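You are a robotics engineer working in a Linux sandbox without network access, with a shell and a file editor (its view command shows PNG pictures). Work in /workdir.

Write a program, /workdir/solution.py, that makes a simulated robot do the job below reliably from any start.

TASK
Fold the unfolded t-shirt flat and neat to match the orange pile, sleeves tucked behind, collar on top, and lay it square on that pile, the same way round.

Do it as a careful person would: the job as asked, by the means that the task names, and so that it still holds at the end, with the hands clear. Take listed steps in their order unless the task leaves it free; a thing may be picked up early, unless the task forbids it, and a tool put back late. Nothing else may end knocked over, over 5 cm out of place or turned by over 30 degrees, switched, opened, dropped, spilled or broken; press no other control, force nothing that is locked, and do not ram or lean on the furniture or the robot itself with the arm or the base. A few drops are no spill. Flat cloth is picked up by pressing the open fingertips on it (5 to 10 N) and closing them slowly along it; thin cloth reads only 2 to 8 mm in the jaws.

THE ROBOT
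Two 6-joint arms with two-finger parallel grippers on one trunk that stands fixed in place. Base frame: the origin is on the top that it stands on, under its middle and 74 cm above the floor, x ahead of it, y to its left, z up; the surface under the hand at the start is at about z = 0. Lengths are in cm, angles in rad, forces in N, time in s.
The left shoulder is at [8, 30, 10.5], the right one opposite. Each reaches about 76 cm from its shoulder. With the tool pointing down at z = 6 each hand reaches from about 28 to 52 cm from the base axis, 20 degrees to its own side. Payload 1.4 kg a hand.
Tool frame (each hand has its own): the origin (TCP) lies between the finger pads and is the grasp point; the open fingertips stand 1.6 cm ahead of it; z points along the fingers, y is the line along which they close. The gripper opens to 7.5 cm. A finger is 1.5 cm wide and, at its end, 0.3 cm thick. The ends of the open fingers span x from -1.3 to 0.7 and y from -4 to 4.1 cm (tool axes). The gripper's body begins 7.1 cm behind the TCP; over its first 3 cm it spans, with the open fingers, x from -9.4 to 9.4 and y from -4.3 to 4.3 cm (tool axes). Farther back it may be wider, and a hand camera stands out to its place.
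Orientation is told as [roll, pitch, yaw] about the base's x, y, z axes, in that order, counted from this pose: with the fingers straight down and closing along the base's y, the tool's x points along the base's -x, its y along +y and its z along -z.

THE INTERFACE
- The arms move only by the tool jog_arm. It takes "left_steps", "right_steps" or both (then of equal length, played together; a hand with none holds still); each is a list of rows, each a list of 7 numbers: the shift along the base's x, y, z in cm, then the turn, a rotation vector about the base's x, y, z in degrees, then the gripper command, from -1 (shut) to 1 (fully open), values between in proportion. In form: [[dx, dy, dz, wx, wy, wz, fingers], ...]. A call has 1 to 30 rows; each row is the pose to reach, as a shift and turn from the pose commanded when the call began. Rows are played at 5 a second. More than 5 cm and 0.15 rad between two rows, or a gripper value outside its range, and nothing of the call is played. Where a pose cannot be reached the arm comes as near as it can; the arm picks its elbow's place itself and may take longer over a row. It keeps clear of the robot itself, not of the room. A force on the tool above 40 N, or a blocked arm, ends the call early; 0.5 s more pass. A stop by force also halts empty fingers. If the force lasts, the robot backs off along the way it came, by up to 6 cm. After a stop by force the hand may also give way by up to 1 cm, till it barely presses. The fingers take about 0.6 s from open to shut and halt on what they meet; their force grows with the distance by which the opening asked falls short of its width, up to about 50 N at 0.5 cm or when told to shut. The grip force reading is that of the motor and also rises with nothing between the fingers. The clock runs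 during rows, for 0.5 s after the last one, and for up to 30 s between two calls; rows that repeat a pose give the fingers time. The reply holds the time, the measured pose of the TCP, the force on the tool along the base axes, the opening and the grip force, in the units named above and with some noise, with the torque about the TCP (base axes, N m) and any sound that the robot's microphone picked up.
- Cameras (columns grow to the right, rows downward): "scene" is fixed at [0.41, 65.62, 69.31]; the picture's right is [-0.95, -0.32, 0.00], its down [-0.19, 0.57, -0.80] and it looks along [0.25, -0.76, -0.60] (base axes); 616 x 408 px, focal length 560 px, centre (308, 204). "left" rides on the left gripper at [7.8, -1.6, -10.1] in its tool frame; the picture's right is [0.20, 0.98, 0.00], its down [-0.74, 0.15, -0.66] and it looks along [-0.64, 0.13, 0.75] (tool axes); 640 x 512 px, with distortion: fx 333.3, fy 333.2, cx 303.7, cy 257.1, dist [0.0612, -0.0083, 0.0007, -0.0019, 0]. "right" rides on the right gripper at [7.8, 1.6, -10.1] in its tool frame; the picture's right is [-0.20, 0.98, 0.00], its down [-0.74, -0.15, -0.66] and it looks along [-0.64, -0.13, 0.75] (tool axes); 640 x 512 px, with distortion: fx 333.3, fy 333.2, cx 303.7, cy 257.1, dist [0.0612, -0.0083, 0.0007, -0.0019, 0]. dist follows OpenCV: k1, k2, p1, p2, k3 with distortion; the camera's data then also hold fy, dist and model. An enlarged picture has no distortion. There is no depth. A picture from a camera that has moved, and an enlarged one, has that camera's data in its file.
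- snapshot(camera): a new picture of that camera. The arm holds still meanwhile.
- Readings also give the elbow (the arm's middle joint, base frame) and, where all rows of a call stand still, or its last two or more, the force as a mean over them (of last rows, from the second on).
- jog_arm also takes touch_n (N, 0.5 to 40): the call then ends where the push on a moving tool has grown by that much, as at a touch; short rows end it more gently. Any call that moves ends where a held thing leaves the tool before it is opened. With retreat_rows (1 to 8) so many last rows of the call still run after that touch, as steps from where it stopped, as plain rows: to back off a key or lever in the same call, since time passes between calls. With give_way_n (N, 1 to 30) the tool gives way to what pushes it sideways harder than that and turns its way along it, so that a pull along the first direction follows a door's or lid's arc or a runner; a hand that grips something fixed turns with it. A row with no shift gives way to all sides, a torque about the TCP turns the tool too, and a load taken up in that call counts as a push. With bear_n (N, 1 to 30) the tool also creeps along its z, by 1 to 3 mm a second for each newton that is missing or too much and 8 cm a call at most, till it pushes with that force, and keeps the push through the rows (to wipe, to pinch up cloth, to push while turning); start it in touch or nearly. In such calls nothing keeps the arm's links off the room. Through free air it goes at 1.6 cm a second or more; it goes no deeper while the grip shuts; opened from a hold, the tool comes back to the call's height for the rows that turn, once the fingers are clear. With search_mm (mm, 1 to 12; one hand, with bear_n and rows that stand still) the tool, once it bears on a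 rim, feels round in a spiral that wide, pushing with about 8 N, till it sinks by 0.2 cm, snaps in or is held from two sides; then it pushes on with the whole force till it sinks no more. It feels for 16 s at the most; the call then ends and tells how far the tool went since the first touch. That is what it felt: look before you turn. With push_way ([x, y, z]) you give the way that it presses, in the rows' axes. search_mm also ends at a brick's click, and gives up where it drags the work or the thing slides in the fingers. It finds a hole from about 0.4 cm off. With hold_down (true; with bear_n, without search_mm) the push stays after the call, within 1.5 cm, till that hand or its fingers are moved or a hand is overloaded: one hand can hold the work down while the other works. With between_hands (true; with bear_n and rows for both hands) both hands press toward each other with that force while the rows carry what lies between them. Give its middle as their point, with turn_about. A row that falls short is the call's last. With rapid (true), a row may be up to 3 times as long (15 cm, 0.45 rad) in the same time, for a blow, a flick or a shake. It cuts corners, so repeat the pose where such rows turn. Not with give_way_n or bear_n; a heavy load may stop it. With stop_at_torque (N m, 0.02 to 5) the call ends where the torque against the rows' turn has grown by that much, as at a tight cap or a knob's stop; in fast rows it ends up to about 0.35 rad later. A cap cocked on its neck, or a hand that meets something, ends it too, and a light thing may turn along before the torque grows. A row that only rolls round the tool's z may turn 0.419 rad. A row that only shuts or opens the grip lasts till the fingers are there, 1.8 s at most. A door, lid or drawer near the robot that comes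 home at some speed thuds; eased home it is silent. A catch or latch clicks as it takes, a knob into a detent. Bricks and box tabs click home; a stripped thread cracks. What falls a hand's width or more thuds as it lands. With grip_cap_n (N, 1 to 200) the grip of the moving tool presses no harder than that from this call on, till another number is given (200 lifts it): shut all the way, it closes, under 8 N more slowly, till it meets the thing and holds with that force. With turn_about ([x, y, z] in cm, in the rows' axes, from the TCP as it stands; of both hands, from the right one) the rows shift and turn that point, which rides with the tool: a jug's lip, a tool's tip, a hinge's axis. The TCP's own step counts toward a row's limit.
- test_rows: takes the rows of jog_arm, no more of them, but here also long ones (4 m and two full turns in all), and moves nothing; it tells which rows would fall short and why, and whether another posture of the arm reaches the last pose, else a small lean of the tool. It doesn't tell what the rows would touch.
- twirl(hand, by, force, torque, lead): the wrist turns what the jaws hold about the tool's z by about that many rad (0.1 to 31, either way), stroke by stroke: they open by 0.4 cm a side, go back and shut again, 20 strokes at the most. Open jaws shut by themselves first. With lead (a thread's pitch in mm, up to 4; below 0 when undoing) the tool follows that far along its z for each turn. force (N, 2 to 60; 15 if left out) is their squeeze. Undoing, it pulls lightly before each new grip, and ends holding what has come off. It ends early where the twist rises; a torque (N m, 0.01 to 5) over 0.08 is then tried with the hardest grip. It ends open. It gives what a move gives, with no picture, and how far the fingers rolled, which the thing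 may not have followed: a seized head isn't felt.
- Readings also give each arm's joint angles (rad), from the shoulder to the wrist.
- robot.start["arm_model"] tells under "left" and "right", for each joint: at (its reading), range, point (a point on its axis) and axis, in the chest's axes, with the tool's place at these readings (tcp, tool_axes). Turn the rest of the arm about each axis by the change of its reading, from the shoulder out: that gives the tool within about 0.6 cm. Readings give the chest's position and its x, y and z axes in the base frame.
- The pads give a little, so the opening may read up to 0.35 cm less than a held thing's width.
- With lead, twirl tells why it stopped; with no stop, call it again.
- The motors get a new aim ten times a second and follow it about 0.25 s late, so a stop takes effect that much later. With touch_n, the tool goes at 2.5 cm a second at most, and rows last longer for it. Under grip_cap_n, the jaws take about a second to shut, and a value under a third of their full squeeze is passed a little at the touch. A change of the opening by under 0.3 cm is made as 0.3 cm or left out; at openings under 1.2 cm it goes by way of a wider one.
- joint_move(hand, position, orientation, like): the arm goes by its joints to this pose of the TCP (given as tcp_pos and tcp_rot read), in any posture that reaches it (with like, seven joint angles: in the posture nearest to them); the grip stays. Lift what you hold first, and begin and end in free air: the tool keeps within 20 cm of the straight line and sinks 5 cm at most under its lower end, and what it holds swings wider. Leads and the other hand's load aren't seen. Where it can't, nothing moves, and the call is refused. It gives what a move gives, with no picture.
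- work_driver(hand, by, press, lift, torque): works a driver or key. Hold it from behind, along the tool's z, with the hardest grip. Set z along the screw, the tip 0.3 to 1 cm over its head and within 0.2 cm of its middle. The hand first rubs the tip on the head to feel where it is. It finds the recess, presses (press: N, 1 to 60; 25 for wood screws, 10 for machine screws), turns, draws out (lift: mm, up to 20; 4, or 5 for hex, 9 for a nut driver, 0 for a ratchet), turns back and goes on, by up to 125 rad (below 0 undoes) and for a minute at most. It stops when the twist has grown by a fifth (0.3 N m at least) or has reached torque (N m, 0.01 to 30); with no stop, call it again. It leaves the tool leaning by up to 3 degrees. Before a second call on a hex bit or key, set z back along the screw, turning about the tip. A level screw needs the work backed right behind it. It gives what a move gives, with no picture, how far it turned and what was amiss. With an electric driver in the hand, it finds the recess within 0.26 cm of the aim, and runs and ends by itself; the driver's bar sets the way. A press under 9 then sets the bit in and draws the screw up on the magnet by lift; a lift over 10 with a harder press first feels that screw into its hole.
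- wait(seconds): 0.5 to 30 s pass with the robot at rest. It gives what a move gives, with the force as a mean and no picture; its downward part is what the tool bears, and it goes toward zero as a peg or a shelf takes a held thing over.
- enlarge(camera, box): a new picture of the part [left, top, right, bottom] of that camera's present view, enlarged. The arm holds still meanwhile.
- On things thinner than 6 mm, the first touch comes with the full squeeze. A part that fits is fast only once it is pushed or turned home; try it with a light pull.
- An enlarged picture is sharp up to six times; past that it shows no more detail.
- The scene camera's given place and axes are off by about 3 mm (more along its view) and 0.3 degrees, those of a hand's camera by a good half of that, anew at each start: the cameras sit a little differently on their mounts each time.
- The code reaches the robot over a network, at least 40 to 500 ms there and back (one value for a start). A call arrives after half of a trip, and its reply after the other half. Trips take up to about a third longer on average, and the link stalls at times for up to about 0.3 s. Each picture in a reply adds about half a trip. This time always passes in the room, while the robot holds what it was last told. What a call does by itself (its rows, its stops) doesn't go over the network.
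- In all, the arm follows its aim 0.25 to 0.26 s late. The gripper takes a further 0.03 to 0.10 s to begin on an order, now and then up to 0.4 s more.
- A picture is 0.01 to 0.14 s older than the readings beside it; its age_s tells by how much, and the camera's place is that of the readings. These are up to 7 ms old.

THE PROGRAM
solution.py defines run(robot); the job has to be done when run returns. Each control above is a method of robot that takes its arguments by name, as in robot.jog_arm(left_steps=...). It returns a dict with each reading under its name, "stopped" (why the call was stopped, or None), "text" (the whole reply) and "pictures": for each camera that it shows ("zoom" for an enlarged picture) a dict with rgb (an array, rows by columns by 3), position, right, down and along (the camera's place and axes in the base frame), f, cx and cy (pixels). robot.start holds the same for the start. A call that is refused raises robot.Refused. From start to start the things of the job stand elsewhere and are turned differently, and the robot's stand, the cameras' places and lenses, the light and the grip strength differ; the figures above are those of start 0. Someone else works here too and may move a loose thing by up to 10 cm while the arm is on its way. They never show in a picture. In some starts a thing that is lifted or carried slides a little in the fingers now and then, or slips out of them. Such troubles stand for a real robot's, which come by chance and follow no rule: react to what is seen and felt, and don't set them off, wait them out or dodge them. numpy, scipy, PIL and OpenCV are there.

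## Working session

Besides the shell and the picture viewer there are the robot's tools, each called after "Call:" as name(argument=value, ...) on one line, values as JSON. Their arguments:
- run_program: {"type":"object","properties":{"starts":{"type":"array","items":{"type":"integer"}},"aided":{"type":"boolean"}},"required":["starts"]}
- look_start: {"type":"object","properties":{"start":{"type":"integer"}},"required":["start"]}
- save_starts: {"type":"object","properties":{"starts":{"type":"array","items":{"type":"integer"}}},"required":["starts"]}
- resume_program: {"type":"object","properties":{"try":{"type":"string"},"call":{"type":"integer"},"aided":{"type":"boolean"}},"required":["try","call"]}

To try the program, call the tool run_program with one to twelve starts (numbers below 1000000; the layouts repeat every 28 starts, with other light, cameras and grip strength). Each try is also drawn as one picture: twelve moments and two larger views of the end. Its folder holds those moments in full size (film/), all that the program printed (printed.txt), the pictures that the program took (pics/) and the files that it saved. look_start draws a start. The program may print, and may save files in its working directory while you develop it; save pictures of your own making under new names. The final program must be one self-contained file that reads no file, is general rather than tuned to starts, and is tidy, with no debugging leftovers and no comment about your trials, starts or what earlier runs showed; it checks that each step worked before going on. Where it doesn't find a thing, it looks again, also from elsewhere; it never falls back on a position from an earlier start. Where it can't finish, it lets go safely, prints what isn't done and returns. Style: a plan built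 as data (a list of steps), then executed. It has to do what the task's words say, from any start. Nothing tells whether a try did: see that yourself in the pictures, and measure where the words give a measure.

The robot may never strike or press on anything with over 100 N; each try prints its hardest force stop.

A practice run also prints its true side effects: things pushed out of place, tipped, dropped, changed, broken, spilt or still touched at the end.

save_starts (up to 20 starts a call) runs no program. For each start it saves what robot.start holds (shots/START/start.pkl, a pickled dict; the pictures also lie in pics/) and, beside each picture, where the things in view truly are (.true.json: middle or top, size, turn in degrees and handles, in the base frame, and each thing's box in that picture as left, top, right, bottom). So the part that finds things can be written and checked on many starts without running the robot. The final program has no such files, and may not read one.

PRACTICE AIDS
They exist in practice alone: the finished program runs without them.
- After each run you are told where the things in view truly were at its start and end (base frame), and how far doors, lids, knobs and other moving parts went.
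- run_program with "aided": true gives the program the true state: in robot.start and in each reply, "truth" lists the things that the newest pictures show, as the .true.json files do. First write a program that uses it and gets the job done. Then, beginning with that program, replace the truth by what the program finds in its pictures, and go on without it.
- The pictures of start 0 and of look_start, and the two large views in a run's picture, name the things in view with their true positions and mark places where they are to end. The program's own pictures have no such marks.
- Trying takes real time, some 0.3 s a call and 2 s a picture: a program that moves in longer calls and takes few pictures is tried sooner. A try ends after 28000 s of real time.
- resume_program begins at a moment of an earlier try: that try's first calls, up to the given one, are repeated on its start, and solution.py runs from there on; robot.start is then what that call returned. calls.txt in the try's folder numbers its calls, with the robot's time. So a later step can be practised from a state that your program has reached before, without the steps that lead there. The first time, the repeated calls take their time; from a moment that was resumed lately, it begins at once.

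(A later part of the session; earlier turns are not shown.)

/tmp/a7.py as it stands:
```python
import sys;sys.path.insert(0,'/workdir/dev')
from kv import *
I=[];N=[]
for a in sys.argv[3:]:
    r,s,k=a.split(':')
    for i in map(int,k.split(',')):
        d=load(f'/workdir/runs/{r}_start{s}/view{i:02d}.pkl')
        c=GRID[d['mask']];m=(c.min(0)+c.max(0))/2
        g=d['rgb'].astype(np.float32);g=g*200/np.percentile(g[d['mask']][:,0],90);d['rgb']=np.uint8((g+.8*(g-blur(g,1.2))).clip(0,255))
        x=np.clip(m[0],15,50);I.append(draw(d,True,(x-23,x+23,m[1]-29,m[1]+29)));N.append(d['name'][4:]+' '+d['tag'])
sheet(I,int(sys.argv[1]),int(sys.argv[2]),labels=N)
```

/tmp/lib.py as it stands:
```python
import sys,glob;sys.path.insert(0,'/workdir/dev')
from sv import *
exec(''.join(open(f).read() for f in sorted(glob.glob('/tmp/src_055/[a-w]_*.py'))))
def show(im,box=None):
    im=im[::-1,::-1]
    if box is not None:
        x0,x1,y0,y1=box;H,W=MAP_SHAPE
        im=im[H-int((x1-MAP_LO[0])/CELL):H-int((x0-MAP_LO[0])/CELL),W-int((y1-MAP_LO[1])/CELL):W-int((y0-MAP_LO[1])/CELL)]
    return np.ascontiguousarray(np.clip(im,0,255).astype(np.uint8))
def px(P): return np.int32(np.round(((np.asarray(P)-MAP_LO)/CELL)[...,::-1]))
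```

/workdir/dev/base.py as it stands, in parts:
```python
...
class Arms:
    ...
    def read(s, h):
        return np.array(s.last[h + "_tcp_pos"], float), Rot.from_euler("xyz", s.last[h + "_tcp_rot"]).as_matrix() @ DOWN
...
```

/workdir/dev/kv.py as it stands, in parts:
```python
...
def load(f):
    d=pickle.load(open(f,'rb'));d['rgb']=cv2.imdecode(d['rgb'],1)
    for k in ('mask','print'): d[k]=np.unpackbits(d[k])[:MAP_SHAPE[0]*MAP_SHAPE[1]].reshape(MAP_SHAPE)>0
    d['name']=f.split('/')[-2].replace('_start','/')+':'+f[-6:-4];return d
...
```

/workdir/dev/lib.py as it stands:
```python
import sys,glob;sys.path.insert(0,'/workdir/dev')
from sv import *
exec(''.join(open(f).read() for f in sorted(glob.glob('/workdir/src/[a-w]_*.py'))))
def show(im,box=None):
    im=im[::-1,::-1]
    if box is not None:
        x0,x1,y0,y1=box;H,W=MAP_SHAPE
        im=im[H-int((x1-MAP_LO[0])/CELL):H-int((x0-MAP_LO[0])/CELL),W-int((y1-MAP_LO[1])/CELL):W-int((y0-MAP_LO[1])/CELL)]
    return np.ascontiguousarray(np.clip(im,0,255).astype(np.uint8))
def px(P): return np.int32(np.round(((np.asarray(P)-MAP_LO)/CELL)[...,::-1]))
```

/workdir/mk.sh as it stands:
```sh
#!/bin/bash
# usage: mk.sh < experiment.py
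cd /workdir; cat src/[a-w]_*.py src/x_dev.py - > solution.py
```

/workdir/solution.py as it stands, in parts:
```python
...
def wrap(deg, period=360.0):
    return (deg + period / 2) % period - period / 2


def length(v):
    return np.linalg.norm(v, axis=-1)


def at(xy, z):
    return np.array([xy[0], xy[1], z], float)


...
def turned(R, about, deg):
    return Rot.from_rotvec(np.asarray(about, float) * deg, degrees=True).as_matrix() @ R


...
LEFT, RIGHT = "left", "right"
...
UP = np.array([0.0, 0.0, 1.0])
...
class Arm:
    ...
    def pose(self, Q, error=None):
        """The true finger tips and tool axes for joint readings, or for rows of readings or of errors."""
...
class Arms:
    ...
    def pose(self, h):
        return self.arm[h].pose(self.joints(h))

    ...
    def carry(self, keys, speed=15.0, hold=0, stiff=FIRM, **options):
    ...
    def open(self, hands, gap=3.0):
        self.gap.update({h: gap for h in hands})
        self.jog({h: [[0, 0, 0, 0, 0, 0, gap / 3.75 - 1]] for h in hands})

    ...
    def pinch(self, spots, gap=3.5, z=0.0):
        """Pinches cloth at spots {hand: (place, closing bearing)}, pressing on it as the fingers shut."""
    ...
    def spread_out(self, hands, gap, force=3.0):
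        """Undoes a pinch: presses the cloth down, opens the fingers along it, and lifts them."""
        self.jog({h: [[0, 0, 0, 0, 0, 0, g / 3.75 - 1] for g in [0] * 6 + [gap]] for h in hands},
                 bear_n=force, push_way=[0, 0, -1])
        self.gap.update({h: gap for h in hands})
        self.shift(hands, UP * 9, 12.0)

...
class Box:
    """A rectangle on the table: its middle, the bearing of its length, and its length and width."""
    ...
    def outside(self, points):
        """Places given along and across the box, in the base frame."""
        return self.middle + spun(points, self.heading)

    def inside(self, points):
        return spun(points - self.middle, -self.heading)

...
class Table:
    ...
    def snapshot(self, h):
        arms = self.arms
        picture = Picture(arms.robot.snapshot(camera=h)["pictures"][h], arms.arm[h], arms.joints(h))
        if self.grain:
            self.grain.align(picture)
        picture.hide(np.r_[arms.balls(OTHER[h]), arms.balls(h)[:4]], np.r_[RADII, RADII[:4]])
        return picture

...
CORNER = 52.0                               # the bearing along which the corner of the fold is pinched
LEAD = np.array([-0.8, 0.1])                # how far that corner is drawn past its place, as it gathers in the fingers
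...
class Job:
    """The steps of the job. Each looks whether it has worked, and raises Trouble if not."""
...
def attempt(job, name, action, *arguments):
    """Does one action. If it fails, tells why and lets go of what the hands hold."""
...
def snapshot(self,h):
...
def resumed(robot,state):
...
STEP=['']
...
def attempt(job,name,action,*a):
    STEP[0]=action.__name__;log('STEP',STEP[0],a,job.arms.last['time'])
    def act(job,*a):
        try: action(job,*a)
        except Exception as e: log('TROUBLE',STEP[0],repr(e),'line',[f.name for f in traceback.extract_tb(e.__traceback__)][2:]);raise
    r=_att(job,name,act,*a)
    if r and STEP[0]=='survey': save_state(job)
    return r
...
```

View /tmp/m.png

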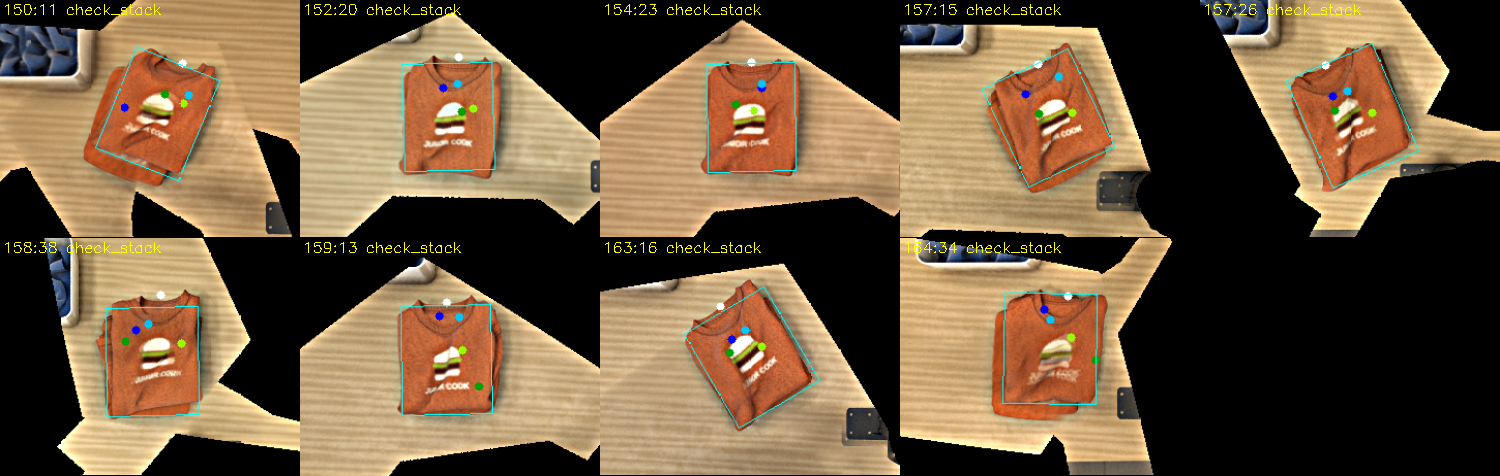

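```bash
cd /workdir && cat dev/moved.py; for r in 056 057 058 059; do echo $r; python dev/moved.py $r; done; grep -n -A14 "STEP stack" runs/059_start150/log.txt | cut -c1-220; grep -n -B1 -A1 -E " 4(5[5-9]|6[0-9])\.[0-9]" runs/059_start150/calls.txt | cut -c1-160
```

```text
import sys,re,glob;sys.path.insert(0,'/workdir/dev')
from lib import *
for r in sorted(glob.glob('/workdir/runs/%s_start*'%sys.argv[1])):
    last={};out=r[-7:]
    for f in sorted(glob.glob(r+'/view*.pkl')):
        d=pickle.load(open(f,'rb'))
        for n,t in d['truth'].items():
            if 'yaw' not in t: continue
            p=np.array(t['centre'][:2]+[t.get('yaw',0)],float)
            if n not in last:
                if 'laundry' in n: out+=f' {n} {p}'
            elif np.abs(p-last[n]).max()>0.45: out+=f"\n      {f[-6:-4]} {d['tag']} {n}: {(p-last[n]).round(1)}"
            last[n]=p
    print(out)
056
tart100 laundry tub [ 23.3 -19.5 -84. ]
      22 spread folded orange t-shirt: [-1.  0.  3.]
      23 draw_out folded orange t-shirt: [ 1.  0. -3.]
      28 spread folded orange t-shirt: [-1.  0.  3.]
      29 lay_flat folded orange t-shirt: [ 1.  0. -3.]
tart102 laundry tub [ 22.4 -25.1 -82. ]
      15 fold_hem folded orange t-shirt: [-1.  -0.3  3. ]
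      17 check_pack folded orange t-shirt: [ 1.   0.3 -3. ]
      34 fold_sleeve folded orange t-shirt: [-1.6  0.3  4. ]
      37 check_pack folded orange t-shirt: [ 1.6 -0.3 -4. ]
tart103 laundry tub [ 21.7  -3.1 -98. ]
      10 draw_out folded orange t-shirt: [-1.  -0.4  2. ]
      11 spread folded orange t-shirt: [ 1.   0.4 -2. ]
tart108 laundry tub [ 21.5 -25.2 -84. ]
      03 draw_out folded orange t-shirt: [-1.  -0.2  2. ]
      08 spread folded orange t-shirt: [ 1.   0.2 -2. ]
      11 draw_out folded orange t-shirt: [-1.  -0.2  2. ]
      12 draw_out folded orange t-shirt: [ 1.   0.2 -2. ]
      16 spread folded orange t-shirt: [-1.  -0.2  2. ]
      17 draw_out folded orange t-shirt: [ 1.   0.2 -2. ]
start87 laundry tub [  19.2   -3.1 -110. ]
      08 fold_sleeve folded orange t-shirt: [-1.3 -0.8  3. ]
      11 check_pack folded orange t-shirt: [ 1.3  0.8 -3. ]
      14 draw_out folded orange t-shirt: [-1.4 -0.6  3. ]
      15 draw_out folded orange t-shirt: [ 1.4  0.6 -3. ]
      26 draw_out folded orange t-shirt: [-1.4 -0.6  3. ]
      28 spread folded orange t-shirt: [ 1.4  0.6 -3. ]
start90 laundry tub [ 20.8  -3.4 -76. ]
      06 draw_out laundry tub: [-0.1 -0.8 -1. ]
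      09 draw_out folded orange t-shirt: [-1.2 -0.7  3. ]
      10 draw_out folded orange t-shirt: [ 1.2  0.7 -3. ]
      20 lay_flat folded orange t-shirt: [-1.2 -0.7  3. ]
      22 draw_out folded orange t-shirt: [ 1.2  0.7 -3. ]
      29 check_pack folded orange t-shirt: [-1.2 -0.7  3. ]
      30 check_stack folded orange t-shirt: [-2.   1.4  2. ]
start92 laundry tub [ 19.7  -0.9 -81. ]
      04 draw_out folded orange t-shirt: [-1.  -0.5  3. ]
      05 spread folded orange t-shirt: [ 1.   0.5 -3. ]
      14 check_pack folded orange t-shirt: [-1.  -0.5  3. ]
      19 draw_out folded orange t-shirt: [ 1.   0.5 -3. ]
      22 draw_out folded orange t-shirt: [-1.  -0.5  3. ]
      25 draw_out folded orange t-shirt: [ 1.   0.5 -3. ]
      31 fold_hem folded orange t-shirt: [-1.  -0.5  3. ]
start93 laundry tub [ 20.9 -12.5 -95. ]
      07 draw_out folded orange t-shirt: [-1.   0.1  3. ]
      09 spread folded orange t-shirt: [ 1.  -0.1 -3. ]
      13 draw_out folded orange t-shirt: [-1.   0.1  3. ]
      14 draw_out folded orange t-shirt: [ 1.  -0.1 -3. ]
      24 draw_out folded orange t-shirt: [-1.8  0.9  3. ]
      25 draw_out folded orange t-shirt: [ 1.8 -0.9 -3. ]
start95 laundry tub [ 19.   -4.7 -85. ]
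start96 laundry tub [  20.5   -4.1 -103. ]
      27 spread folded orange t-shirt: [-1.1 -0.3  2. ]
      29 draw_out folded orange t-shirt: [ 1.1  0.3 -2. ]
start98 laundry tub [ 20.4  -7.5 -78. ]
      11 check_stack folded orange t-shirt: [-1.1 -0.2  3. ]
      12 take_back folded orange t-shirt: [ 1.1  0.2 -3. ]
      13 draw_out folded orange t-shirt: [-1.1 -0.2  3. ]
      23 draw_out folded orange t-shirt: [ 1.1  0.2 -3. ]
      30 check_pack folded orange t-shirt: [-1.1 -0.2  3. ]
      31 check_stack folded orange t-shirt: [ 1.   0.2 -3. ]
start99 laundry tub [ 22.3 -26.7 -86. ]
      06 fold_hem folded orange t-shirt: [-1.  -0.4  3. ]
      08 fold_hem folded orange t-shirt: [ 1.   0.4 -3. ]
057
tart112 laundry tub [ 20.7   0.  -95. ]
      02 draw_out folded orange t-shirt: [-1.   0.4  3. ]
      03 draw_out folded orange t-shirt: [ 1.  -0.4 -3. ]
      10 lay_flat laundry tub: [-1.7 -0.2  6. ]
tart114 laundry tub [ 21.7 -25.  -96. ]
tart117 laundry tub [ 21.8 -21.4 -89. ]
tart119 laundry tub [ 23.6 -17.1 -96. ]
tart122 laundry tub [ 19.2  -2.2 -75. ]
      23 fold_hem folded orange t-shirt: [-0.9 -0.4  3. ]
      25 check_pack folded orange t-shirt: [ 0.9  0.4 -3. ]
tart125 laundry tub [ 21.3 -26.9 -88. ]
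      03 draw_out folded orange t-shirt: [-1.2 -0.7  3. ]
      05 draw_out folded orange t-shirt: [ 1.2  0.7 -3. ]
tart129 laundry tub [ 22.9 -13.1 -97. ]
      09 spread folded orange t-shirt: [-0.7 -0.6  3. ]
      11 draw_out folded orange t-shirt: [ 0.7  0.6 -3. ]
      16 spread folded orange t-shirt: [-0.7 -0.6  3. ]
tart133 laundry tub [ 20.4  -6.2 -94. ]
      07 fold_sleeve folded orange t-shirt: [-0.9  0.2  2. ]
      08 fold_hem folded orange t-shirt: [ 0.9 -0.2 -2. ]
      20 fold_hem folded orange t-shirt: [-1.2  0.5  2. ]
      24 check_pack folded orange t-shirt: [ 1.2 -0.5 -2. ]
tart134 laundry tub [  19.4   -4.5 -105. ]
      16 square_up folded orange t-shirt: [-1.5  0.   3. ]
tart137 laundry tub [ 21.2  -7.8 -77. ]
      10 check_pack folded orange t-shirt: [-1.2 -0.8  2. ]
      12 take_back folded orange t-shirt: [ 1.2  0.8 -2. ]
tart138 laundry tub [ 22.5 -18.1 -87. ]
      04 draw_out folded orange t-shirt: [-1.3 -0.7  2. ]
      05 spread folded orange t-shirt: [ 1.3  0.7 -2. ]
      11 fold_hem folded orange t-shirt: [-1.3 -0.7  2. ]
      13 fold_hem folded orange t-shirt: [ 1.3  0.7 -2. ]
      23 draw_out folded orange t-shirt: [-1.3 -0.7  3. ]
tart139 laundry tub [ 20.6  -8.  -81. ]
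058
tart140 laundry tub [ 20.7   0.  -95. ]
      10 lay_flat laundry tub: [-2.2  0.1  7. ]
tart141 laundry tub [  21.6  -11.1 -102. ]
      05 spread folded orange t-shirt: [-1.  -0.1  3. ]
      07 lay_flat folded orange t-shirt: [ 1.   0.1 -3. ]
      12 fold_hem folded orange t-shirt: [-1.  -0.1  3. ]
      16 check_pack folded orange t-shirt: [ 1.   0.1 -3. ]
tart142 laundry tub [ 21.7 -25.  -96. ]
      04 spread folded orange t-shirt: [-1.  0.  3.]
      07 draw_out folded orange t-shirt: [ 1.  0. -3.]
      16 fold_sleeve folded orange t-shirt: [-1.  0.  3.]
      17 fold_hem folded orange t-shirt: [ 1.  0. -3.]
tart143 laundry tub [  19.2   -3.1 -110. ]
      07 draw_out folded orange t-shirt: [-1.3 -0.8  3. ]
      08 spread folded orange t-shirt: [ 1.3  0.8 -3. ]
      10 draw_out folded orange t-shirt: [-1.3 -0.8  3. ]
      11 draw_out folded orange t-shirt: [ 1.3  0.8 -3. ]
      14 draw_out folded orange t-shirt: [-1.3 -0.8  3. ]
      15 draw_out folded orange t-shirt: [ 1.3  0.8 -3. ]
      16 spread folded orange t-shirt: [-1.3 -0.8  3. ]
      17 lay_flat folded orange t-shirt: [ 1.3  0.8 -3. ]
      22 check_pack folded orange t-shirt: [ 0.3 -0.3  1. ]
      23 square_up folded orange t-shirt: [-0.2  0.1  1. ]
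tart144 laundry tub [  21.4   -3.5 -104. ]
      04 draw_out folded orange t-shirt: [-1.  -0.2  2. ]
      15 lay_flat folded orange t-shirt: [ 1.   0.2 -2. ]
tart145 laundry tub [ 21.8 -21.4 -89. ]
      02 draw_out folded orange t-shirt: [-1.2 -0.6  3. ]
      03 draw_out folded orange t-shirt: [ 1.2  0.6 -3. ]
      06 lay_flat folded orange t-shirt: [-1.2 -0.6  3. ]
      07 fold_hem folded orange t-shirt: [ 1.2  0.6 -3. ]
      10 fold_sleeve folded orange t-shirt: [-1.2 -0.6  3. ]
      11 check_pack folded orange t-shirt: [ 1.2  0.6 -3. ]
tart146 laundry tub [ 20.8  -3.4 -76. ]
      02 draw_out folded orange t-shirt: [-1.2 -0.7  3. ]
      03 draw_out folded orange t-shirt: [ 1.2  0.7 -3. ]
      15 fold_hem folded orange t-shirt: [-1.2 -0.7  3. ]
      19 check_pack folded orange t-shirt: [ 1.2  0.7 -3. ]
tart147 laundry tub [ 23.6 -17.1 -96. ]
      12 fold_sleeve folded orange t-shirt: [-1.  -1.1  3. ]
      15 check_pack folded orange t-shirt: [ 1.   1.1 -3. ]
tart148 laundry tub [ 19.7  -0.9 -81. ]
      07 lay_flat folded orange t-shirt: [-1.  -0.5  3. ]
      18 check_pack folded orange t-shirt: [ 1.   0.5 -3. ]
      19 square_up folded orange t-shirt: [-0.3  0.3  1. ]
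      20 square_up folded orange t-shirt: [-2.2  0.5  4. ]
tart149 laundry tub [ 20.9 -12.5 -95. ]
      06 draw_out folded orange t-shirt: [-1.   0.1  3. ]
      07 spread folded orange t-shirt: [ 1.  -0.1 -3. ]
      16 draw_out folded orange t-shirt: [-1.   0.1  3. ]
      18 spread folded orange t-shirt: [ 1.  -0.1 -3. ]
tart153 laundry tub [ 21.3 -26.9 -88. ]
      05 lay_flat folded orange t-shirt: [-1.2 -0.7  3. ]
      06 lay_flat folded orange t-shirt: [ 1.2  0.7 -3. ]
tart156 laundry tub [ 23.3 -19.5 -84. ]
      06 lay_flat folded orange t-shirt: [-1.  0.  3.]
      07 lay_flat folded orange t-shirt: [ 1.  0. -3.]
059
tart150 laundry tub [ 19.2  -2.2 -75. ]
      04 spread folded orange t-shirt: [-0.9 -0.4  3. ]
      05 lay_flat folded orange t-shirt: [ 0.9  0.4 -3. ]
      14 draw_out folded orange t-shirt: [-2.7  3.3  3. ]
      18 spread folded orange t-shirt: [ 2.7 -3.3 -3. ]
      19 draw_out folded orange t-shirt: [-2.7  3.3  3. ]
      27 check_pack folded orange t-shirt: [ 2.7 -3.3 -3. ]
      29 draw_out folded orange t-shirt: [-2.7  3.3  3. ]
      33 spread folded orange t-shirt: [ 2.7 -3.3 -3. ]
      35 lay_flat folded orange t-shirt: [-2.7  3.3  3. ]
tart151 laundry tub [ 19.   -4.7 -85. ]
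      10 spread folded orange t-shirt: [-1.  -0.4  3. ]
      13 draw_out folded orange t-shirt: [ 1.   0.4 -3. ]
      32 draw_out folded orange t-shirt: [-1.  -0.4  3. ]
tart152 laundry tub [  20.5   -4.1 -103. ]
      02 draw_out folded orange t-shirt: [-1.  -0.4  2. ]
      08 draw_out folded orange t-shirt: [ 1.   0.4 -2. ]
tart154 laundry tub [ 20.4  -7.5 -78. ]
      07 draw_out folded orange t-shirt: [-1.  -0.3  3. ]
      08 spread folded orange t-shirt: [ 1.   0.3 -3. ]
tart155 laundry tub [ 22.3 -26.7 -86. ]
      14 draw_out folded orange t-shirt: [-1.  -0.4  3. ]
      15 spread folded orange t-shirt: [ 1.   0.4 -3. ]
      26 spread folded orange t-shirt: [-1.  -0.4  3. ]
      27 lay_flat folded orange t-shirt: [ 1.   0.4 -3. ]
tart157 laundry tub [ 22.9 -13.1 -97. ]
      02 draw_out folded orange t-shirt: [-0.7 -0.6  3. ]
      03 draw_out folded orange t-shirt: [ 0.7  0.6 -3. ]
      07 draw_out folded orange t-shirt: [-0.7 -0.6  3. ]
      10 fold_hem folded orange t-shirt: [ 0.7  0.6 -3. ]
tart158 laundry tub [ 22.4 -25.1 -82. ]
      15 spread folded orange t-shirt: [-1.  -0.3  3. ]
      17 draw_out folded orange t-shirt: [ 1.   0.3 -3. ]
      26 draw_out folded orange t-shirt: [-1.  -0.3  3. ]
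      27 draw_out folded orange t-shirt: [ 1.   0.3 -3. ]
      37 check_pack folded orange t-shirt: [ 0.2 -0.1  1. ]
tart159 laundry tub [ 21.7  -3.1 -98. ]
      07 lay_flat folded orange t-shirt: [-1.  -0.4  2. ]
      12 check_pack folded orange t-shirt: [ 1.   0.4 -2. ]
      13 check_stack folded orange t-shirt: [-1.2 -0.3  2. ]
tart160 laundry tub [  19.8   -4.3 -107. ]
      30 draw_out folded orange t-shirt: [-1.   0.1  2. ]
      31 draw_out folded orange t-shirt: [ 1.  -0.1 -2. ]
tart163 laundry tub [ 21.2  -0.9 -77. ]
      06 lay_flat folded orange t-shirt: [-0.6 -0.4  2. ]
      08 draw_out folded orange t-shirt: [ 0.6  0.4 -2. ]
      11 fold_hem folded orange t-shirt: [-0.6 -0.4  2. ]
      13 fold_hem folded orange t-shirt: [ 0.6  0.4 -2. ]
tart164 laundry tub [ 21.5 -25.2 -84. ]
      13 draw_out folded orange t-shirt: [-1.  -0.2  2. ]
      14 draw_out folded orange t-shirt: [ 1.   0.2 -2. ]
      31 fold_hem folded orange t-shirt: [-1.  -0.2  2. ]
      33 check_pack folded orange t-shirt: [ 1.   0.2 -2. ]
      34 check_stack folded orange t-shirt: [-0.5  0.4 -1. ]
tart168 laundry tub [ 20.7   0.  -95. ]
      15 draw_out folded orange t-shirt: [-1.   0.4  3. ]
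      17 spread folded orange t-shirt: [ 1.  -0.4 -3. ]
      28 draw_out folded orange t-shirt: [-1.   0.4  3. ]
      30 spread folded orange t-shirt: [ 1.  -0.4 -3. ]
184:STEP stack () 462.6
185-t=465.8 real 3/3.2 l tip [49.3 34.5  8.6] err [ 0.2  0.  -0.1] q [0.19 0.5  1.29 1.27 0.   1.89] F [-0.7, 1.0, 1.7] gap 4.46 0.0
186-t=467.5 real 5/1.7 l tip [49.1 34.4  1.8] err [ 0.  -0.1  0. ] q [0.18 0.58 1.43 1.1  0.02 1.9 ] F [0.3, -0.6, 1.9] gap 4.46 0.3
187-t=475.1 real 68/7.6 l tip [49.1 34.1  0.6] err [ 0.  -0.3 -1.1] q [0.18 0.59 1.47 1.06 0.01 1.9 ] F [-0.4, 0.5, 9.7] gap 0.43 15.6
188-t=482.2 real 62/7.1 l tip [22.8 71.5  5.5] err [-0.  -0.2 -0.5] q [1.25 0.76 0.97 1.31 0.05 0.83] F [-0.6, -6.3, -0.8] gap 0.4 14.2
189-t=484.7 real 25/2.5 l tip [22.9 71.8  5.3] err [ 0.1  0.2 -0.3] q [1.25 0.76 0.99 1.29 0.05 0.83] F [0.6, -0.1, 1.8] gap 5.18 0.0
190-t=486.4 real 11/1.7 l tip [22.6 71.9 13.9] err [-0.2  0.1 -0.4] q [1.25 0.63 0.87 1.4  0.06 0.84] F [-0.5, -4.7, -2.9] gap 5.18 0.1
191-STEP check_stack () 486.4
192-t=489.8 real 3/3.4 l tip [21.4 56.2 40.1] err [-0.1 -0.   0.1] q [ 1.31 -0.27  1.18  1.39 -0.2   1.73] F [1.0, 1.1, 3.5] gap 1.26 0.1
193-   align [ 0.   0.2 -0.1] eye [24. 48. 51.]
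194-t=493.7 real 3/3.9 l tip [19.4 61.  27.4] err [ 0.  -0.   0.1] q [ 1.64 -0.12  1.63  1.34 -0.73  1.97] F [-1.2, -0.9, 1.0] gap 1.26 0.2
195-   align [-0.1  0.1 -0. ] eye [16. 62. 41.]
196-   KEEP 11 check_stack {'own_corners': [[29.3, 68.5, 6.6], [31.7, 55.9, 6.0], [31.9, 60.6, 4.6], [30.0, 57.0, 6.2]], 'neck': [37.9, 57.2, 2.2], 'lies_open': 0.26, 'top_z': 8.4}
197-   stack [27.2 63.7] -20 [25.2 19.6] fill 0.9 print 30 [ 1.3 -0.9] rel [-1.3  1.3]
198-TROUBLE check_stack Trouble('the shirt on the pile is wrong in its size and place') line ['require', 'require']
140-140 453.2 s jog_arm
141:141 457.9 s jog_arm
142:142 458.2 s snapshot
143:143 462.6 s jog_arm
144:144 462.9 s snapshot
145:145 465.8 s jog_arm
146:146 467.5 s jog_arm
147-147 475.1 s jog_arm
```

```bash
cd /workdir && cat src/b_arms.py; cat /tmp/e5.py | cut -c1-200 | head -40; cat /tmp/st044.py | cut -c1-200 | head; ls /tmp/*.py
```

```text
# How much it matters that a hand keeps its x, y and z axes: one from which cloth hangs may spin, or hinge along an edge.
FIRM, LOOSE, HINGED = (0.0, 1.0, 1.0), (0.0, 0.05, 1.0), (2.0, 0.0, 0.3)


class Arms:
    """Plans and plays the moves of both arms, clear of each other and of the room."""

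    def __init__(self, robot):
        self.robot, self.last = robot, robot.start
        self.arm = {h: Arm(h) for h in HANDS}
        self.gap = {h: 7.5 for h in HANDS}
        self.walls = (70.0, -44.0)           # largest x, smallest y
        self.room = None                     # tells how far points are from the things that stand on the table
        self.rng = np.random.default_rng(0)

    def joints(self, h):
        j = self.last[h + "_joint angles"]
        return np.array([-SIDE[h] * j[0], j[1], j[3], j[4], SIDE[h] * (j[5] - np.pi / 2), SIDE[h] * j[6]])

    def pose(self, h):
        return self.arm[h].pose(self.joints(h))

    def tip(self, h):
        return self.pose(h)[0]

    def balls(self, h, q=None):
        return self.arm[h].balls(self.joints(h) if q is None else q)[0]

    def holds(self, h):
        return self.gap[h] == 0 and self.last[h + "_finger_gap"] > 0.1

    def crowding(self, balls, others):
        """By how many cm, summed, each row of balls comes too near the room or the other arm."""
        x, y, z = balls[:, 1:].transpose(2, 0, 1)
        r = RADII[1:]
        short = np.maximum(0, r + 1.2 - z) * ~IS_FINGER[1:] + np.maximum(0, x + r + 1 - self.walls[0])
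        short += np.maximum(0, self.walls[1] + r + 1 - y) + np.maximum(0, r + 7 - np.hypot(np.maximum(x, 0), y))
        if self.room:
            air = self.room(balls[:, 1:]) - r + IS_FINGER[1:] * 0.8
            short += 0.3 * np.maximum(0, 2.5 - air) + 2 * np.maximum(0, 1.0 - air)
        own = length(balls[:, WRIST:, None] - balls[:, None, :3]) - RADII[WRIST:, None] - RADII[:3]
        apart = length(balls[:, :, None] - others) - RADII[:, None] - RADII
        return short.sum(1) + np.maximum(0, 1.0 - own.min((1, 2))) + 2 * np.maximum(0, 3.0 - apart.min((1, 2)))

    def solve(self, h, tip, want, others=None, near=None, level=False, stiff=FIRM):
        """Joint angles that bring the finger tips to `tip` with axes like `want`; also their cost and their fault."""
        arm, others = self.arm[h], self.balls(OTHER[h]) if others is None else others
        if near is None:
            best = Rot.from_matrix(turned(want, UP, -bearing(tip - arm.foot)) @ DOWN).as_euler("YXZ")
        else:
            true = near + arm.error[:6]
            best = np.r_[true[1:4].sum() - np.pi, true[4:]]
        for spread in (0.6, 0.4, 0.2, 0.1, 0.04, 0.015) if near is None else (0.2, 0.1, 0.04, 0.015):
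            W = best + np.r_[np.zeros((1, 3)), self.rng.standard_normal((140, 3)) * spread]
            W[:, 1:] = np.clip(W[:, 1:] - arm.error[4:6], Q_LO[4:], Q_HI[4:]) + arm.error[4:6]
            Q, fault = arm.joints_for(tip, W)
            fault += 20 * np.maximum(0, np.maximum(Q_LO - Q, Q - Q_HI)).sum(1)
            balls, R = arm.balls(Q), arm.pose(Q)[1]
            fault += self.crowding(balls, others)
            # A nearly straight elbow, or a wrist right above the shoulder, is hard to steer.
            cost = tip[2] / 15 * np.maximum(0, 0.8 - Q[:, 2]) ** 2
            cost += 0.03 * np.maximum(0, 7 - length(balls[:, WRIST, :2] - arm.foot[:2])) ** 2
            cost += fault + (1 - (R * want).sum(1)) @ stiff
            if level:
                cost += 60 * R[:, 2, 1] ** 2
            if near is not None:
                cost += 0.1 * ((Q - near) ** 2).sum(1)
            i = int(np.argmin(cost))
            best = W[i]
        return np.clip(Q[i], Q_LO - 0.02, Q_HI + 0.02), cost[i], fault[i]

    def jog(self, rows, **options):
        steps = {h + "_steps": np.array(r, float).tolist() for h, r in rows.items()}
        self.last = self.robot.jog_arm(**steps, **options)

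    def rows(self, h, Q):
        """Rows for jog_arm from where the hand is through the joint angles Q, each within the allowed step."""
        tip0, R0 = self.arm[h].read_pose(self.joints(h))
        shift, turn, rows = np.zeros(3), Rot.identity(), []
        for tip, R in zip(*self.arm[h].read_pose(Q)):
            step = tip - tip0 - TIP_AHEAD * (R[:, 2] - R0[:, 2]) - shift
            shift = shift + step * min(1, 4.9 / max(length(step), 1e-9))
            step = (Rot.from_matrix(R @ R0.T) * turn.inv()).as_rotvec()
            turn = Rot.from_rotvec(step * min(1, 0.148 / max(length(step), 1e-9))) * turn
            rows.append([*shift, *turn.as_rotvec(degrees=True), self.gap[h] / 3.75 - 1])
        return rows

    def play(self, paths, speed, hold=0, **options):
        """Moves through rows of joint angles, cut into even steps, at `speed` cm/s at most. False if it was stopped."""
        ways = {h: np.vstack([self.joints(h), Q]) for h, Q in paths.items()}
        n = len(next(iter(ways.values())))
        along = lambda Q, t: np.stack([np.interp(t, np.arange(n), q) for q in Q.T], 1)
        fine = np.linspace(0, n - 1, 12 * (n - 1) + 1)
        need = np.full(len(fine) - 1, 1e-6)
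        for h, Q in ways.items():
            tip, R = self.arm[h].pose(along(Q, fine))
            turn = Rot.from_matrix(R[1:] @ R[:-1].transpose(0, 2, 1)).magnitude()
            need = np.maximum(need, np.maximum(length(np.diff(tip, axis=0)) * 5 / speed, turn / 0.135))
        clock = np.r_[0, np.cumsum(need)]
        times = np.interp(np.linspace(0, clock[-1], int(np.ceil(clock[-1])) + 1)[1:], clock, fine)
        times = np.r_[times, times[-1:].repeat(hold)]
        for part in np.array_split(times, int(np.ceil(len(times) / 30))):
            self.jog({h: self.rows(h, along(Q, part)) for h, Q in ways.items()}, **options)
            if self.last["stopped"]:
                return False
        return True

    def route(self, keys, start=None, stiff=FIRM):
        """Joint angles along straight lines through keys {hand: (tip, axes)}, and the worst fault on the way."""
        q = {h: self.joints(h) for h in HANDS} | (start or {})
        was = {h: self.arm[h].pose(q[h]) for h in keys[0]}
        paths, worst = {h: [] for h in was}, 0.0
        for key in keys:
            spin = {h: Rot.from_matrix(key[h][1] @ was[h][1].T).as_rotvec() for h in was}
            n = int(max(max(length(key[h][0] - was[h][0]) / 6, length(spin[h]) / 0.4) for h in was)) + 1
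            for t in np.arange(1, n + 1) / n:
                for h, (tip, R) in was.items():
                    want = Rot.from_rotvec(spin[h] * t).as_matrix() @ R
                    q[h], _, fault = self.solve(h, tip + t * (key[h][0] - tip), want,
                                                self.balls(OTHER[h], q[OTHER[h]]), q[h], stiff=stiff)
                    paths[h].append(q[h])
                worst = max(worst, fault)
            was = key
        return paths, worst

    def carry(self, keys, speed=15.0, hold=0, stiff=FIRM, **options):
        paths, worst = self.route(keys, stiff=stiff)
        if worst > 4.0:
            raise Trouble("a move would not keep clear")
        if not self.play(paths, speed, hold, **options):
            raise Trouble("a move was stopped: " + str(self.last["stopped"]))
        if any(length(self.tip(h) - self.arm[h].pose(Q[-1])[0]) > 4.0 for h, Q in paths.items()):
            raise Trouble("a move fell short")

    def reach(self, h, goal, speed=24.0, hold=0):
        """Goes by the joints through free air, by way of one more posture where the direct way is not clear."""
        arm, start, others = self.arm[h], self.joints(h), self.balls(OTHER[h])
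        ends = arm.pose(np.array([start, goal]))[0]
        t = np.linspace(0, 1, 9)[1:, None]
        vias = np.r_[np.zeros((1, 6)), self.rng.standard_normal((150, 6)) * [0.4, 0.4, 0.4, 0.4, 0.2, 0.1]]
        vias = np.clip((start + goal) / 2 + vias, Q_LO, Q_HI)
        costs = []
        for via in vias:
            Q = np.r_[start + t * (via - start), via + t * (goal - via)]
            tips = arm.pose(Q)[0]
            floor = np.minimum((ends[:, 2] - 1 + 0.7 * length(tips[:, None, :2] - ends[:, :2])).min(1), TRAVEL_HEIGHT)
            fault = (self.crowding(arm.balls(Q), others) + np.maximum(0, floor - tips[:, 2])).sum()
            costs.append(fault + 3 * (length(via - start) + length(goal - via)))
            if fault == 0 and len(costs) == 1:
                break
        if not self.play({h: [vias[int(np.argmin(costs))], goal]}, speed, hold):
            raise Trouble("the arm was stopped on its way")

    def go(self, h, tip, close, point=(0.0, 0.0, -1.0), hold=0):
        options = [self.solve(h, np.asarray(tip, float), axes(c, point)) for c in (close, close + 180)]
        self.reach(h, min(options, key=lambda o: o[1])[0], hold=hold)

    def park(self, h):
        self.go(h, (32, 36 * SIDE[h], 22), 90)

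    def open(self, hands, gap=3.0):
        self.gap.update({h: gap for h in hands})
        self.jog({h: [[0, 0, 0, 0, 0, 0, gap / 3.75 - 1]] for h in hands})

    def shift(self, hands, by, speed=15.0):
        self.carry([{h: (self.tip(h) + by, self.pose(h)[1]) for h in hands}], speed)

    def let_go(self, hands, up=9.0, gap=3.0):
        self.open(hands, gap)
        self.shift(hands, UP * up, 20.0)

    def release(self):
        """Sets down what the hands hold, opens them, and takes them up and apart, as far as that can be done."""
        holding = [h for h in HANDS if self.holds(h)]
        with self.heedless():
            with suppress(Trouble, self.robot.Refused):
                if holding:
                    self.shift(holding, UP * min(0, TUB_HEIGHT + 2 - min(self.tip(h)[2] for h in holding)))
            for h in HANDS:
                with suppress(Trouble, self.robot.Refused):
                    self.open([h], 4.0)
                    if self.tip(h)[2] < TRAVEL_HEIGHT:
                        self.shift([h], UP * 9)
        with suppress(Trouble, self.robot.Refused):
            self.park(RIGHT)

    @contextmanager
    def heedless(self):
        """Lets the hands come as near to the things on the table as they are told."""
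        room, self.room = self.room, None
        try:
            yield
        finally:
            self.room = room

    def grasp_plan(self, h, tip, close, later=None, others=None, point=-UP):
        """Cost, fault and posture of the best pinch that closes along `close` and can go on to a (place, bearing)."""
        options, spin = [], 0.0
        if later:
            spin = wrap(later[1] - close) - bearing(later[0] - FOOT[h][:2]) + bearing(tip - FOOT[h])
        for c in (close, close + 180):
            q, cost, fault = self.solve(h, tip, axes(c, point), others, level=True)
            options.append((cost + max(0, abs(q[5] + np.radians(spin)) - 1.7), fault, q))
        return min(options, key=lambda o: o[0])

    def pair_plan(self, spots):
        """Postures in which both hands pinch their (place, closing bearing) at once, leaning apart if they are close."""
        across, plans = at(spots[LEFT][0] - spots[RIGHT][0], 0), []
        for lean in (0.5, 0.3, 0.1, 0.75) if length(across) < 20 else (0.0,):
            q, costs, faults, others = {}, {}, {}, np.full((len(RADII), 3), 500.0)
            for h in (RIGHT, LEFT, RIGHT):
                point = (lean if h == RIGHT else -0.5 * (lean > 0)) * across / length(across) - UP
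                costs[h], faults[h], q[h] = self.grasp_plan(h, at(spots[h][0], 1.2), *spots[h][1:], others=others, point=point)
                others = self.balls(h, q[h])
            plans.append((sum(costs.values()) + (lean - 0.5) ** 2, max(faults.values()), q))
            if plans[-1][0] < 0.1:
                break
        return min(plans, key=lambda plan: plan[0])

    def hover(self, postures, gap, height=7.0):
        """Brings open hands down from above to these postures."""
        for h, q in postures.items():
            tip, R = self.arm[h].pose(q)
            self.gap[h] = gap
            self.reach(h, self.solve(h, tip + UP * height, R, near=q)[0])
        self.play({h: [q] for h, q in postures.items()}, 12.0, hold=1)

    def pinch(self, spots, gap=3.5, z=0.0):
        """Pinches cloth at spots {hand: (place, closing bearing)}, pressing on it as the fingers shut."""
        if len(spots) == 2:
            _, fault, postures = self.pair_plan(spots)
        else:
            (h, spot), = spots.items()
            _, fault, q = self.grasp_plan(h, at(spot[0], z + 1.2), *spot[1:])
            postures = {h: q}
        if fault > 1.5:
            raise Trouble("the place to pinch is out of reach")
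        for wider in (0.0, 0.8, 1.6):
            empty = {h: postures[h] for h in HANDS if h in postures and not self.holds(h)}
            self.hover(empty, gap + wider, 3.0 if wider else 7.0)
            self.press_and_shut(list(empty))
            if all(self.holds(h) for h in postures):
                return
            self.open([h for h in postures if not self.holds(h)], gap + wider)
        raise Trouble("the pinch caught nothing")

    def press_and_shut(self, hands, force=7.0):
        steps = [1.0] * 5 + [0.75, 0.5, 0.0]
        rows = {h: [[0, 0, 0, 0, 0, 0, self.gap[h] * s / 3.75 - 1] for s in steps] for h in hands}
        self.jog(rows, bear_n=force, push_way=[0, 0, -1])
        self.gap.update({h: 0 for h in hands})

    def spread_out(self, hands, gap, force=3.0):
        """Undoes a pinch: presses the cloth down, opens the fingers along it, and lifts them."""
        self.jog({h: [[0, 0, 0, 0, 0, 0, g / 3.75 - 1] for g in [0] * 6 + [gap]] for h in hands},
                 bear_n=force, push_way=[0, 0, -1])
        self.gap.update({h: gap for h in hands})
        self.shift(hands, UP * 9, 12.0)

    def swung(self, h, tip):
        """The finger tips at `tip`, with the axes that the hand has there if its wrist stays as it is."""
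        was, R = self.pose(h)
        return tip, turned(R, UP, bearing(tip - FOOT[h]) - bearing(was - FOOT[h]))


TUB_HEIGHT = 7.0
TRAVEL_HEIGHT = 12.0
_carry,_open=Arms.carry,Arms.open
def shot(a): a.robot.snapshot(camera='scene')
def carry(self,keys,*a,**k):
    if STEP[0]!='fold_in_half': return _carry(self,keys,*a,**k)
    _carry(self,keys,*a,**k);shot(self)
def open_(self,*a,**k):
    _open(self,*a,**k)
    if STEP[0]=='fold_in_half': shot(self)
Arms.carry,Arms.open=carry,open_
def run(robot):
    j=resumed(robot,STATE);f=Box((19.6,18.7),-33,(0,0));j.flat=f
    j.where=Box(f.outside((21,2)),-30,(46,22)).cells();STEP[0]='fold_sleeve'
    s=j.look(near=f);s.frame=Box(s.frame.middle,-35,(0,0))
    steps(j,'fold_in_half','check_pack')
STATE={}
STATE[227.2]='c-ri}O^B^qw;uHVu2r?qhjxT?la2($hQvl7$boC)^dylGv2oQjt|lf%b5S%#K_uW0pSg-(KnQ}JG!j9KCJhPl`Ge7TL4=?f?I;>i(c9WpwbuLVnsfX;W3D>;RPDWLtyQ(g<onL9ea_xh@0#y?<{Wd3XFSip)cu*RuJZU7fAKqi-u~LJ|N1Y|7u_HIw

STATE[226.1]='c-ri}OQ?0*wjMN|bFTI8BgTLQQAEVTEh>m5VM`!x5)cgrL@;VD-fJ`u^<s<`BpL)$xFiHmAVCcT%|k0z0x`tPAth1Kf~FD$3kFjWlFI+DHRpIbNAJD0_O;f>T>op$G3Q*Xb?!aq-}~&n)|_MXulM%&+V}lO&7W+_BCP-L=fCvp^{@Qeul;=aL-YH7<

STATE[241.6]='c-ri}ORQ{LdmXgiRr{Pnq69iLkdWxO0gC7%!A0&|(Lor}1SzrfLr}mF3&(Vf=(vGw1q6R&IuS{O29jkkEwD^}ClV5YIB7%>9wH4y=pvzWc2%t>wdVXD<C|;k^V)l_y=w1o+W$R|d(Ww=RddYwJ;pc2zhC{uD$m0DwV(dnZ<as#<zN2k{FCb6_{qQe@

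STATE[208.5]='c-ri}O{i^Kn;tZO*IN6W4-<$&8rl(&V8f0L6$w`gilbuGK-m!!6sefRSYla)h=c?oAruuG=BpA!8;Ttbh*ANu5x<V$Uo1r;k_bvrP!t>L*?X_~?;7L%d)~SBz4!d=Gw0fSzk{m#oqNx{XRkHqc*b~tp7(kFWb+$MS>*M{fBJiVz5c~t{^g&hUo?O07

STATE[394.1]='c-ri}U8rSSn;tZO*IK)(6htIMP`nVyh2BNQ3q7H8aV}!SKoApDNU)6|+QCL62tq?b(<UF-&|gGvRHCFs^vVlkCvYO71QCC7<7J2_M7@Y;)n04OU)LDp{dwLo=dRjSwf9<c@BNPM@0?vfr}nI|#xuwJ^SsaVE6ty6$|A0R^XI?gXZ0`s@-P29e9`<%z
/tmp/a1.py
/tmp/a2.py
/tmp/a3.py
/tmp/a4.py
/tmp/a5.py
/tmp/a6.py
/tmp/a7.py
/tmp/a8.py
/tmp/a9.py
/tmp/b1.py
/tmp/b2.py
/tmp/b3.py
/tmp/b4.py
/tmp/c1.py
/tmp/c1s.py
/tmp/c2.py
/tmp/c3.py
/tmp/c4.py
/tmp/c5.py
/tmp/c6.py
/tmp/c7.py
/tmp/c8.py
/tmp/chk.py
/tmp/d1.py
/tmp/d2.py
/tmp/d3.py
/tmp/dry_old.py
/tmp/e1.py
/tmp/e2.py
/tmp/e3.py
/tmp/e4.py
/tmp/e5.py
/tmp/e6.py
/tmp/e7.py
/tmp/f1.py
/tmp/f_job_051.py
/tmp/lib.py
/tmp/r1.py
/tmp/r2.py
/tmp/r3.py
/tmp/r4.py
/tmp/st044.py
/tmp/st1.py
/tmp/st10.py
/tmp/st46.py
/tmp/t.py
/tmp/z1.py
/tmp/z2.py
```

```bash
cd /workdir && ls dev; grep -l b85encode dev/*.py /tmp/*.py | head; cat $(grep -l b85encode dev/*.py /tmp/*.py | head -1) | cut -c1-250; sed -n 176,184p runs/059_start150/log.txt | cut -c1-200
```

```text
base.py
calib1.py
calib2.py
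calib3.py
calib4.py
dry.py
fake.py
kp.py
kv.py
layouts.py
lib.py
moved.py
state.py
states.py
sv.py
tv.py
view.py
dev/state.py
# prints STATE=... for a run folder
import sys,pickle,zlib,base64,numpy as np
d=pickle.load(open(sys.argv[1]+'/state.pkl','rb'));t,c=d['grain']
o=dict(err={h:e.tolist() for h,e in d['err'].items()},known=(c>0).astype(np.uint8).tobytes(),mean=np.int8(np.round(t/np.maximum(c,1)*200)).tobytes(),free=np.unpackbits(d['maps'][0])[:c.size].tobytes(),above=np.unpackbits(d['maps'][1])[:c.size].tobyte
print('STATE=%r'%base64.b85encode(zlib.compress(pickle.dumps(o),9)).decode())
t=457.9 real 4/4.7 l tip [20.9 55.6 41.8] err [0.1 0.2 0.2] q [ 1.28 -0.29  1.12  1.41 -0.13  1.82] F [0.5, 0.5, -1.2] gap 1.3 0.1
   align [ 0.   0.2 -0.1] eye [24. 47. 53.]
   stack [28.1 62.2] -23 [21.1 17.3] fill 0.96 print 31 [-2.2 -0. ] rel [0.3 0.2]
STEP check_pack () 457.9
t=462.6 real 4/4.7 l tip [44.2 30.4 40.3] err [-0.2 -0.1  0. ] q [ 0.32  0.05  0.94  1.34 -0.46  1.56] F [-0.2, -0.5, -1.6] gap 1.3 0.0
   align [-0.   0.2 -0. ] eye [37. 26. 51.]
   KEEP 10 check_pack {'own_corners': [[55.2, 31.8, 2.2], [57.2, 20.0, 1.5], [56.9, 24.1, 0.7], [54.9, 21.1, 2.0]], 'neck': [59.0, 20.3, 4.3], 'lies_open': 0.25, 'top_z': 5.3}
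   stack [53.9 25.4] -20 [19.8 18.5] fill 0.89 print 27 [-0.2 -0.5] rel [ 37.8 -24.1]
STEP stack () 462.6
```

```bash
cd /workdir && python dev/state.py runs/059_start150 > /tmp/st150.py && cat > /tmp/e8.py <<'EOF'
def stack(self):
    arms, pack, pile = self.arms, self.pack, self.table.pile
    corner, turn = (pack.size / 2 - 2.3) * [-1, 1], wrap(pile.heading + 1.5 - pack.heading)
    start, goal = pack.outside(corner), pile.outside(corner + LEAD)
    self.held_at = start
    arms.pinch({LEFT: (start, pack.heading + CORNER, (goal, pile.heading + CORNER))}, 4.5, 0.5)
    R, bend, keys = arms.pose(LEFT)[1], pile.outside((13.7, -0.42 * pile.inside(start)[0])), []
    for t in np.linspace(0, 1, 16)[1:]:
        point = (1 - t) ** 3 * start + 3 * t * (1 - t) * bend + t ** 3 * goal
        off_pile = length(np.maximum(np.abs(pile.inside(point)) - pile.size / 2, 0))
        z = min(np.interp(off_pile, V['ramp'], [V['high'], 3]), 6 + V['slope'] * length(goal - point))
        keys.append({LEFT: (at(point, z), turned(R, UP, turn * min(1, 2 * t)))})
    for part in np.array_split(np.arange(len(keys)),V.get('parts',1)):
        arms.carry([keys[i] for i in part], V['speed'], hold=1)
        if V.get('parts'): report(arms.robot.snapshot(camera='scene'))
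    arms.spread_out([LEFT], 5.2)
Job.stack=stack
def report(r):
    P=J[0].table.pile
    for t in r.get('truth',[]):
        if t['name'].startswith('folded'): print('pile z',t['centre'][2],P.inside(np.array(t['centre'][:2])).round(1),round(t['yaw']-P.heading))
J=[]
def run(robot):
    j=resumed(robot,STATE);J.append(j);T=j.table
    T.pile=Box(Box(S['pile'][0],S['pile'][1],(0,0)).outside((0,-0.3)),S['pile'][1]+1,S['pile'][2])
    j.pack=Box(*S['pack']);j.pack.fold_end=j.pack.size[0]/2+S['em'];j.pack.collar_end=j.pack.size[0]/2-S['em']
    STEP[0]='stack';j.stack();attempt(j,'check',Job.check_stack)
    report(robot.snapshot(camera='left'))
    print([l for l in open('log.txt') if 'stack [' in l][-1])
S=dict(pile=((28.1,62.2),-23,(21.1,17.3)),pack=((53.9,25.4),-20,(19.8,18.5)),em=-0.2)
EOF
(cat /tmp/st150.py /tmp/e8.py; echo "V=dict(ramp=[1,14],high=15,slope=0.9,speed=9.0)") | ./mk.sh; python -c "import ast;ast.parse(open('solution.py').read())"
```

```text
(no output)
```

Call:
resume_program(try="059_start150", call=144, aided=true)

```text
start 150: the program ran to its end; ended at 499 s after 14 calls; force stops 0; side effects: none; picture: runs/060_start150/film.png
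truly, at the start (base frame, cm): orange t-shirt middle [18.8, -2.4, 3.9], its own corners (two of the hem, then the upper outer ends) [[19.4, 3.1, 0.5], [20.7, -3.4, 0.6], [23.0, -10.0, 0.5], [13.0, 3.1, 0.5]], the middle of its top edge [20.7, -7.6, 4.5], 17% lying open; red napkin middle [43.3, -31.1, 2.0], its own corners [[35.5, -36.4, 2.3], [51.3, -37.0, 0.7], [51.2, -24.7, 0.5], [35.8, -24.8, 1.0]], 24% lying open; napkin tub middle [43.3, -24.5, 3.0], turned -90.0 degrees; green napkin middle [43.4, -17.8, 2.0], its own corners [[36.3, -26.6, 0.6], [50.9, -25.8, 0.6], [51.2, -12.2, 0.7], [35.4, -12.8, 0.5]], 27% lying open; laundry tub middle [19.2, -2.2, 3.5], turned -75.0 degrees
truly, at the end (base frame, cm): orange t-shirt middle [28.1, 61.6, 5.7], its own corners (two of the hem, then the upper outer ends) [[29.8, 68.2, 7.0], [31.3, 55.7, 6.3], [31.4, 60.2, 4.6], [29.9, 56.5, 6.5]], the middle of its top edge [37.8, 56.3, 2.7], 27% lying open; red napkin middle [43.3, -31.1, 2.0], its own corners [[35.5, -36.4, 2.3], [51.3, -37.0, 0.7], [51.2, -24.7, 0.5], [35.8, -24.8, 1.0]], 24% lying open; napkin tub middle [43.3, -24.5, 3.0], turned -90.0 degrees; green napkin middle [43.4, -17.8, 2.0], its own corners [[36.3, -26.6, 0.6], [50.9, -25.8, 0.6], [51.2, -12.2, 0.7], [35.4, -12.8, 0.5]], 27% lying open; folded orange t-shirt middle [27.4, 63.8, 3.1], turned -114.0 degrees; laundry tub middle [19.2, -2.2, 3.5], turned -75.0 degrees
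493 s, check: the shirt on the pile is wrong in its place
pile z 3.1 [-1.2  1.5] -92
   stack [27.5 62.5] -22 [23.5 19.2] fill 0.92 print 28 [0.9 0. ] rel [-0.7  0.3]
```

```bash
cd /workdir; (cat /tmp/st150.py /tmp/e8.py; echo "V=dict(ramp=[1,14],high=15,slope=0.9,speed=9.0,parts=5)") | sed "s/if V.get('parts'): report(arms.robot.snapshot(camera='scene'))/if V.get('parts'): print(part[-1],pile.inside(arms.tip(LEFT)[:2]).round(1),arms.tip(LEFT)[2].round(1));report(arms.robot.snapshot(camera='left'));arms.robot.snapshot(camera='scene')/" | ./mk.sh; ls runs/060_start150 runs/060_start150/pics runs/060_start150/film; python - <<'EOF'
import pickle,glob
d=pickle.load(open('/workdir/runs/059_start150/view10.pkl','rb'));print(d['truth'].get('folded orange t-shirt'))
for f in sorted(glob.glob('/workdir/runs/059_start150/view0[1-5].pkl')): print(pickle.load(open(f,'rb'))['truth'].get('folded orange t-shirt',{}).get('centre'))
EOF
python /tmp/a7.py 2 420 059:150:11 060:150:1
```

```text
runs/060_start150:
calls.txt
film
film.png
log.txt
pics
printed.txt
solution.py
view01.pkl

runs/060_start150/film:
00_0s.png
01_24s.png
02_44s.png
03_73s.png
04_122s.png
05_149s.png
06_185s.png
07_231s.png
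08_285s.png
09_362s.png
10_430s.png
11_499s.png

runs/060_start150/pics:
178_left.json
178_left.png
189_left.json
189_left.png
193_left.json
193_left.png
{'name': 'folded orange t-shirt', 'centre': [29.3, 62.1, 1.0], 'size': [18.9, 22.9, 2.1], 'yaw': -115.0, 'tilt': 0, 'foot_top_z': [-0.2, 2.2]}
[29.3, 62.1, 1.0]
[29.3, 62.1, 1.0]
[29.3, 62.1, 1.0]
[28.4, 61.7, 3.1]
[29.3, 62.1, 1.0]
```

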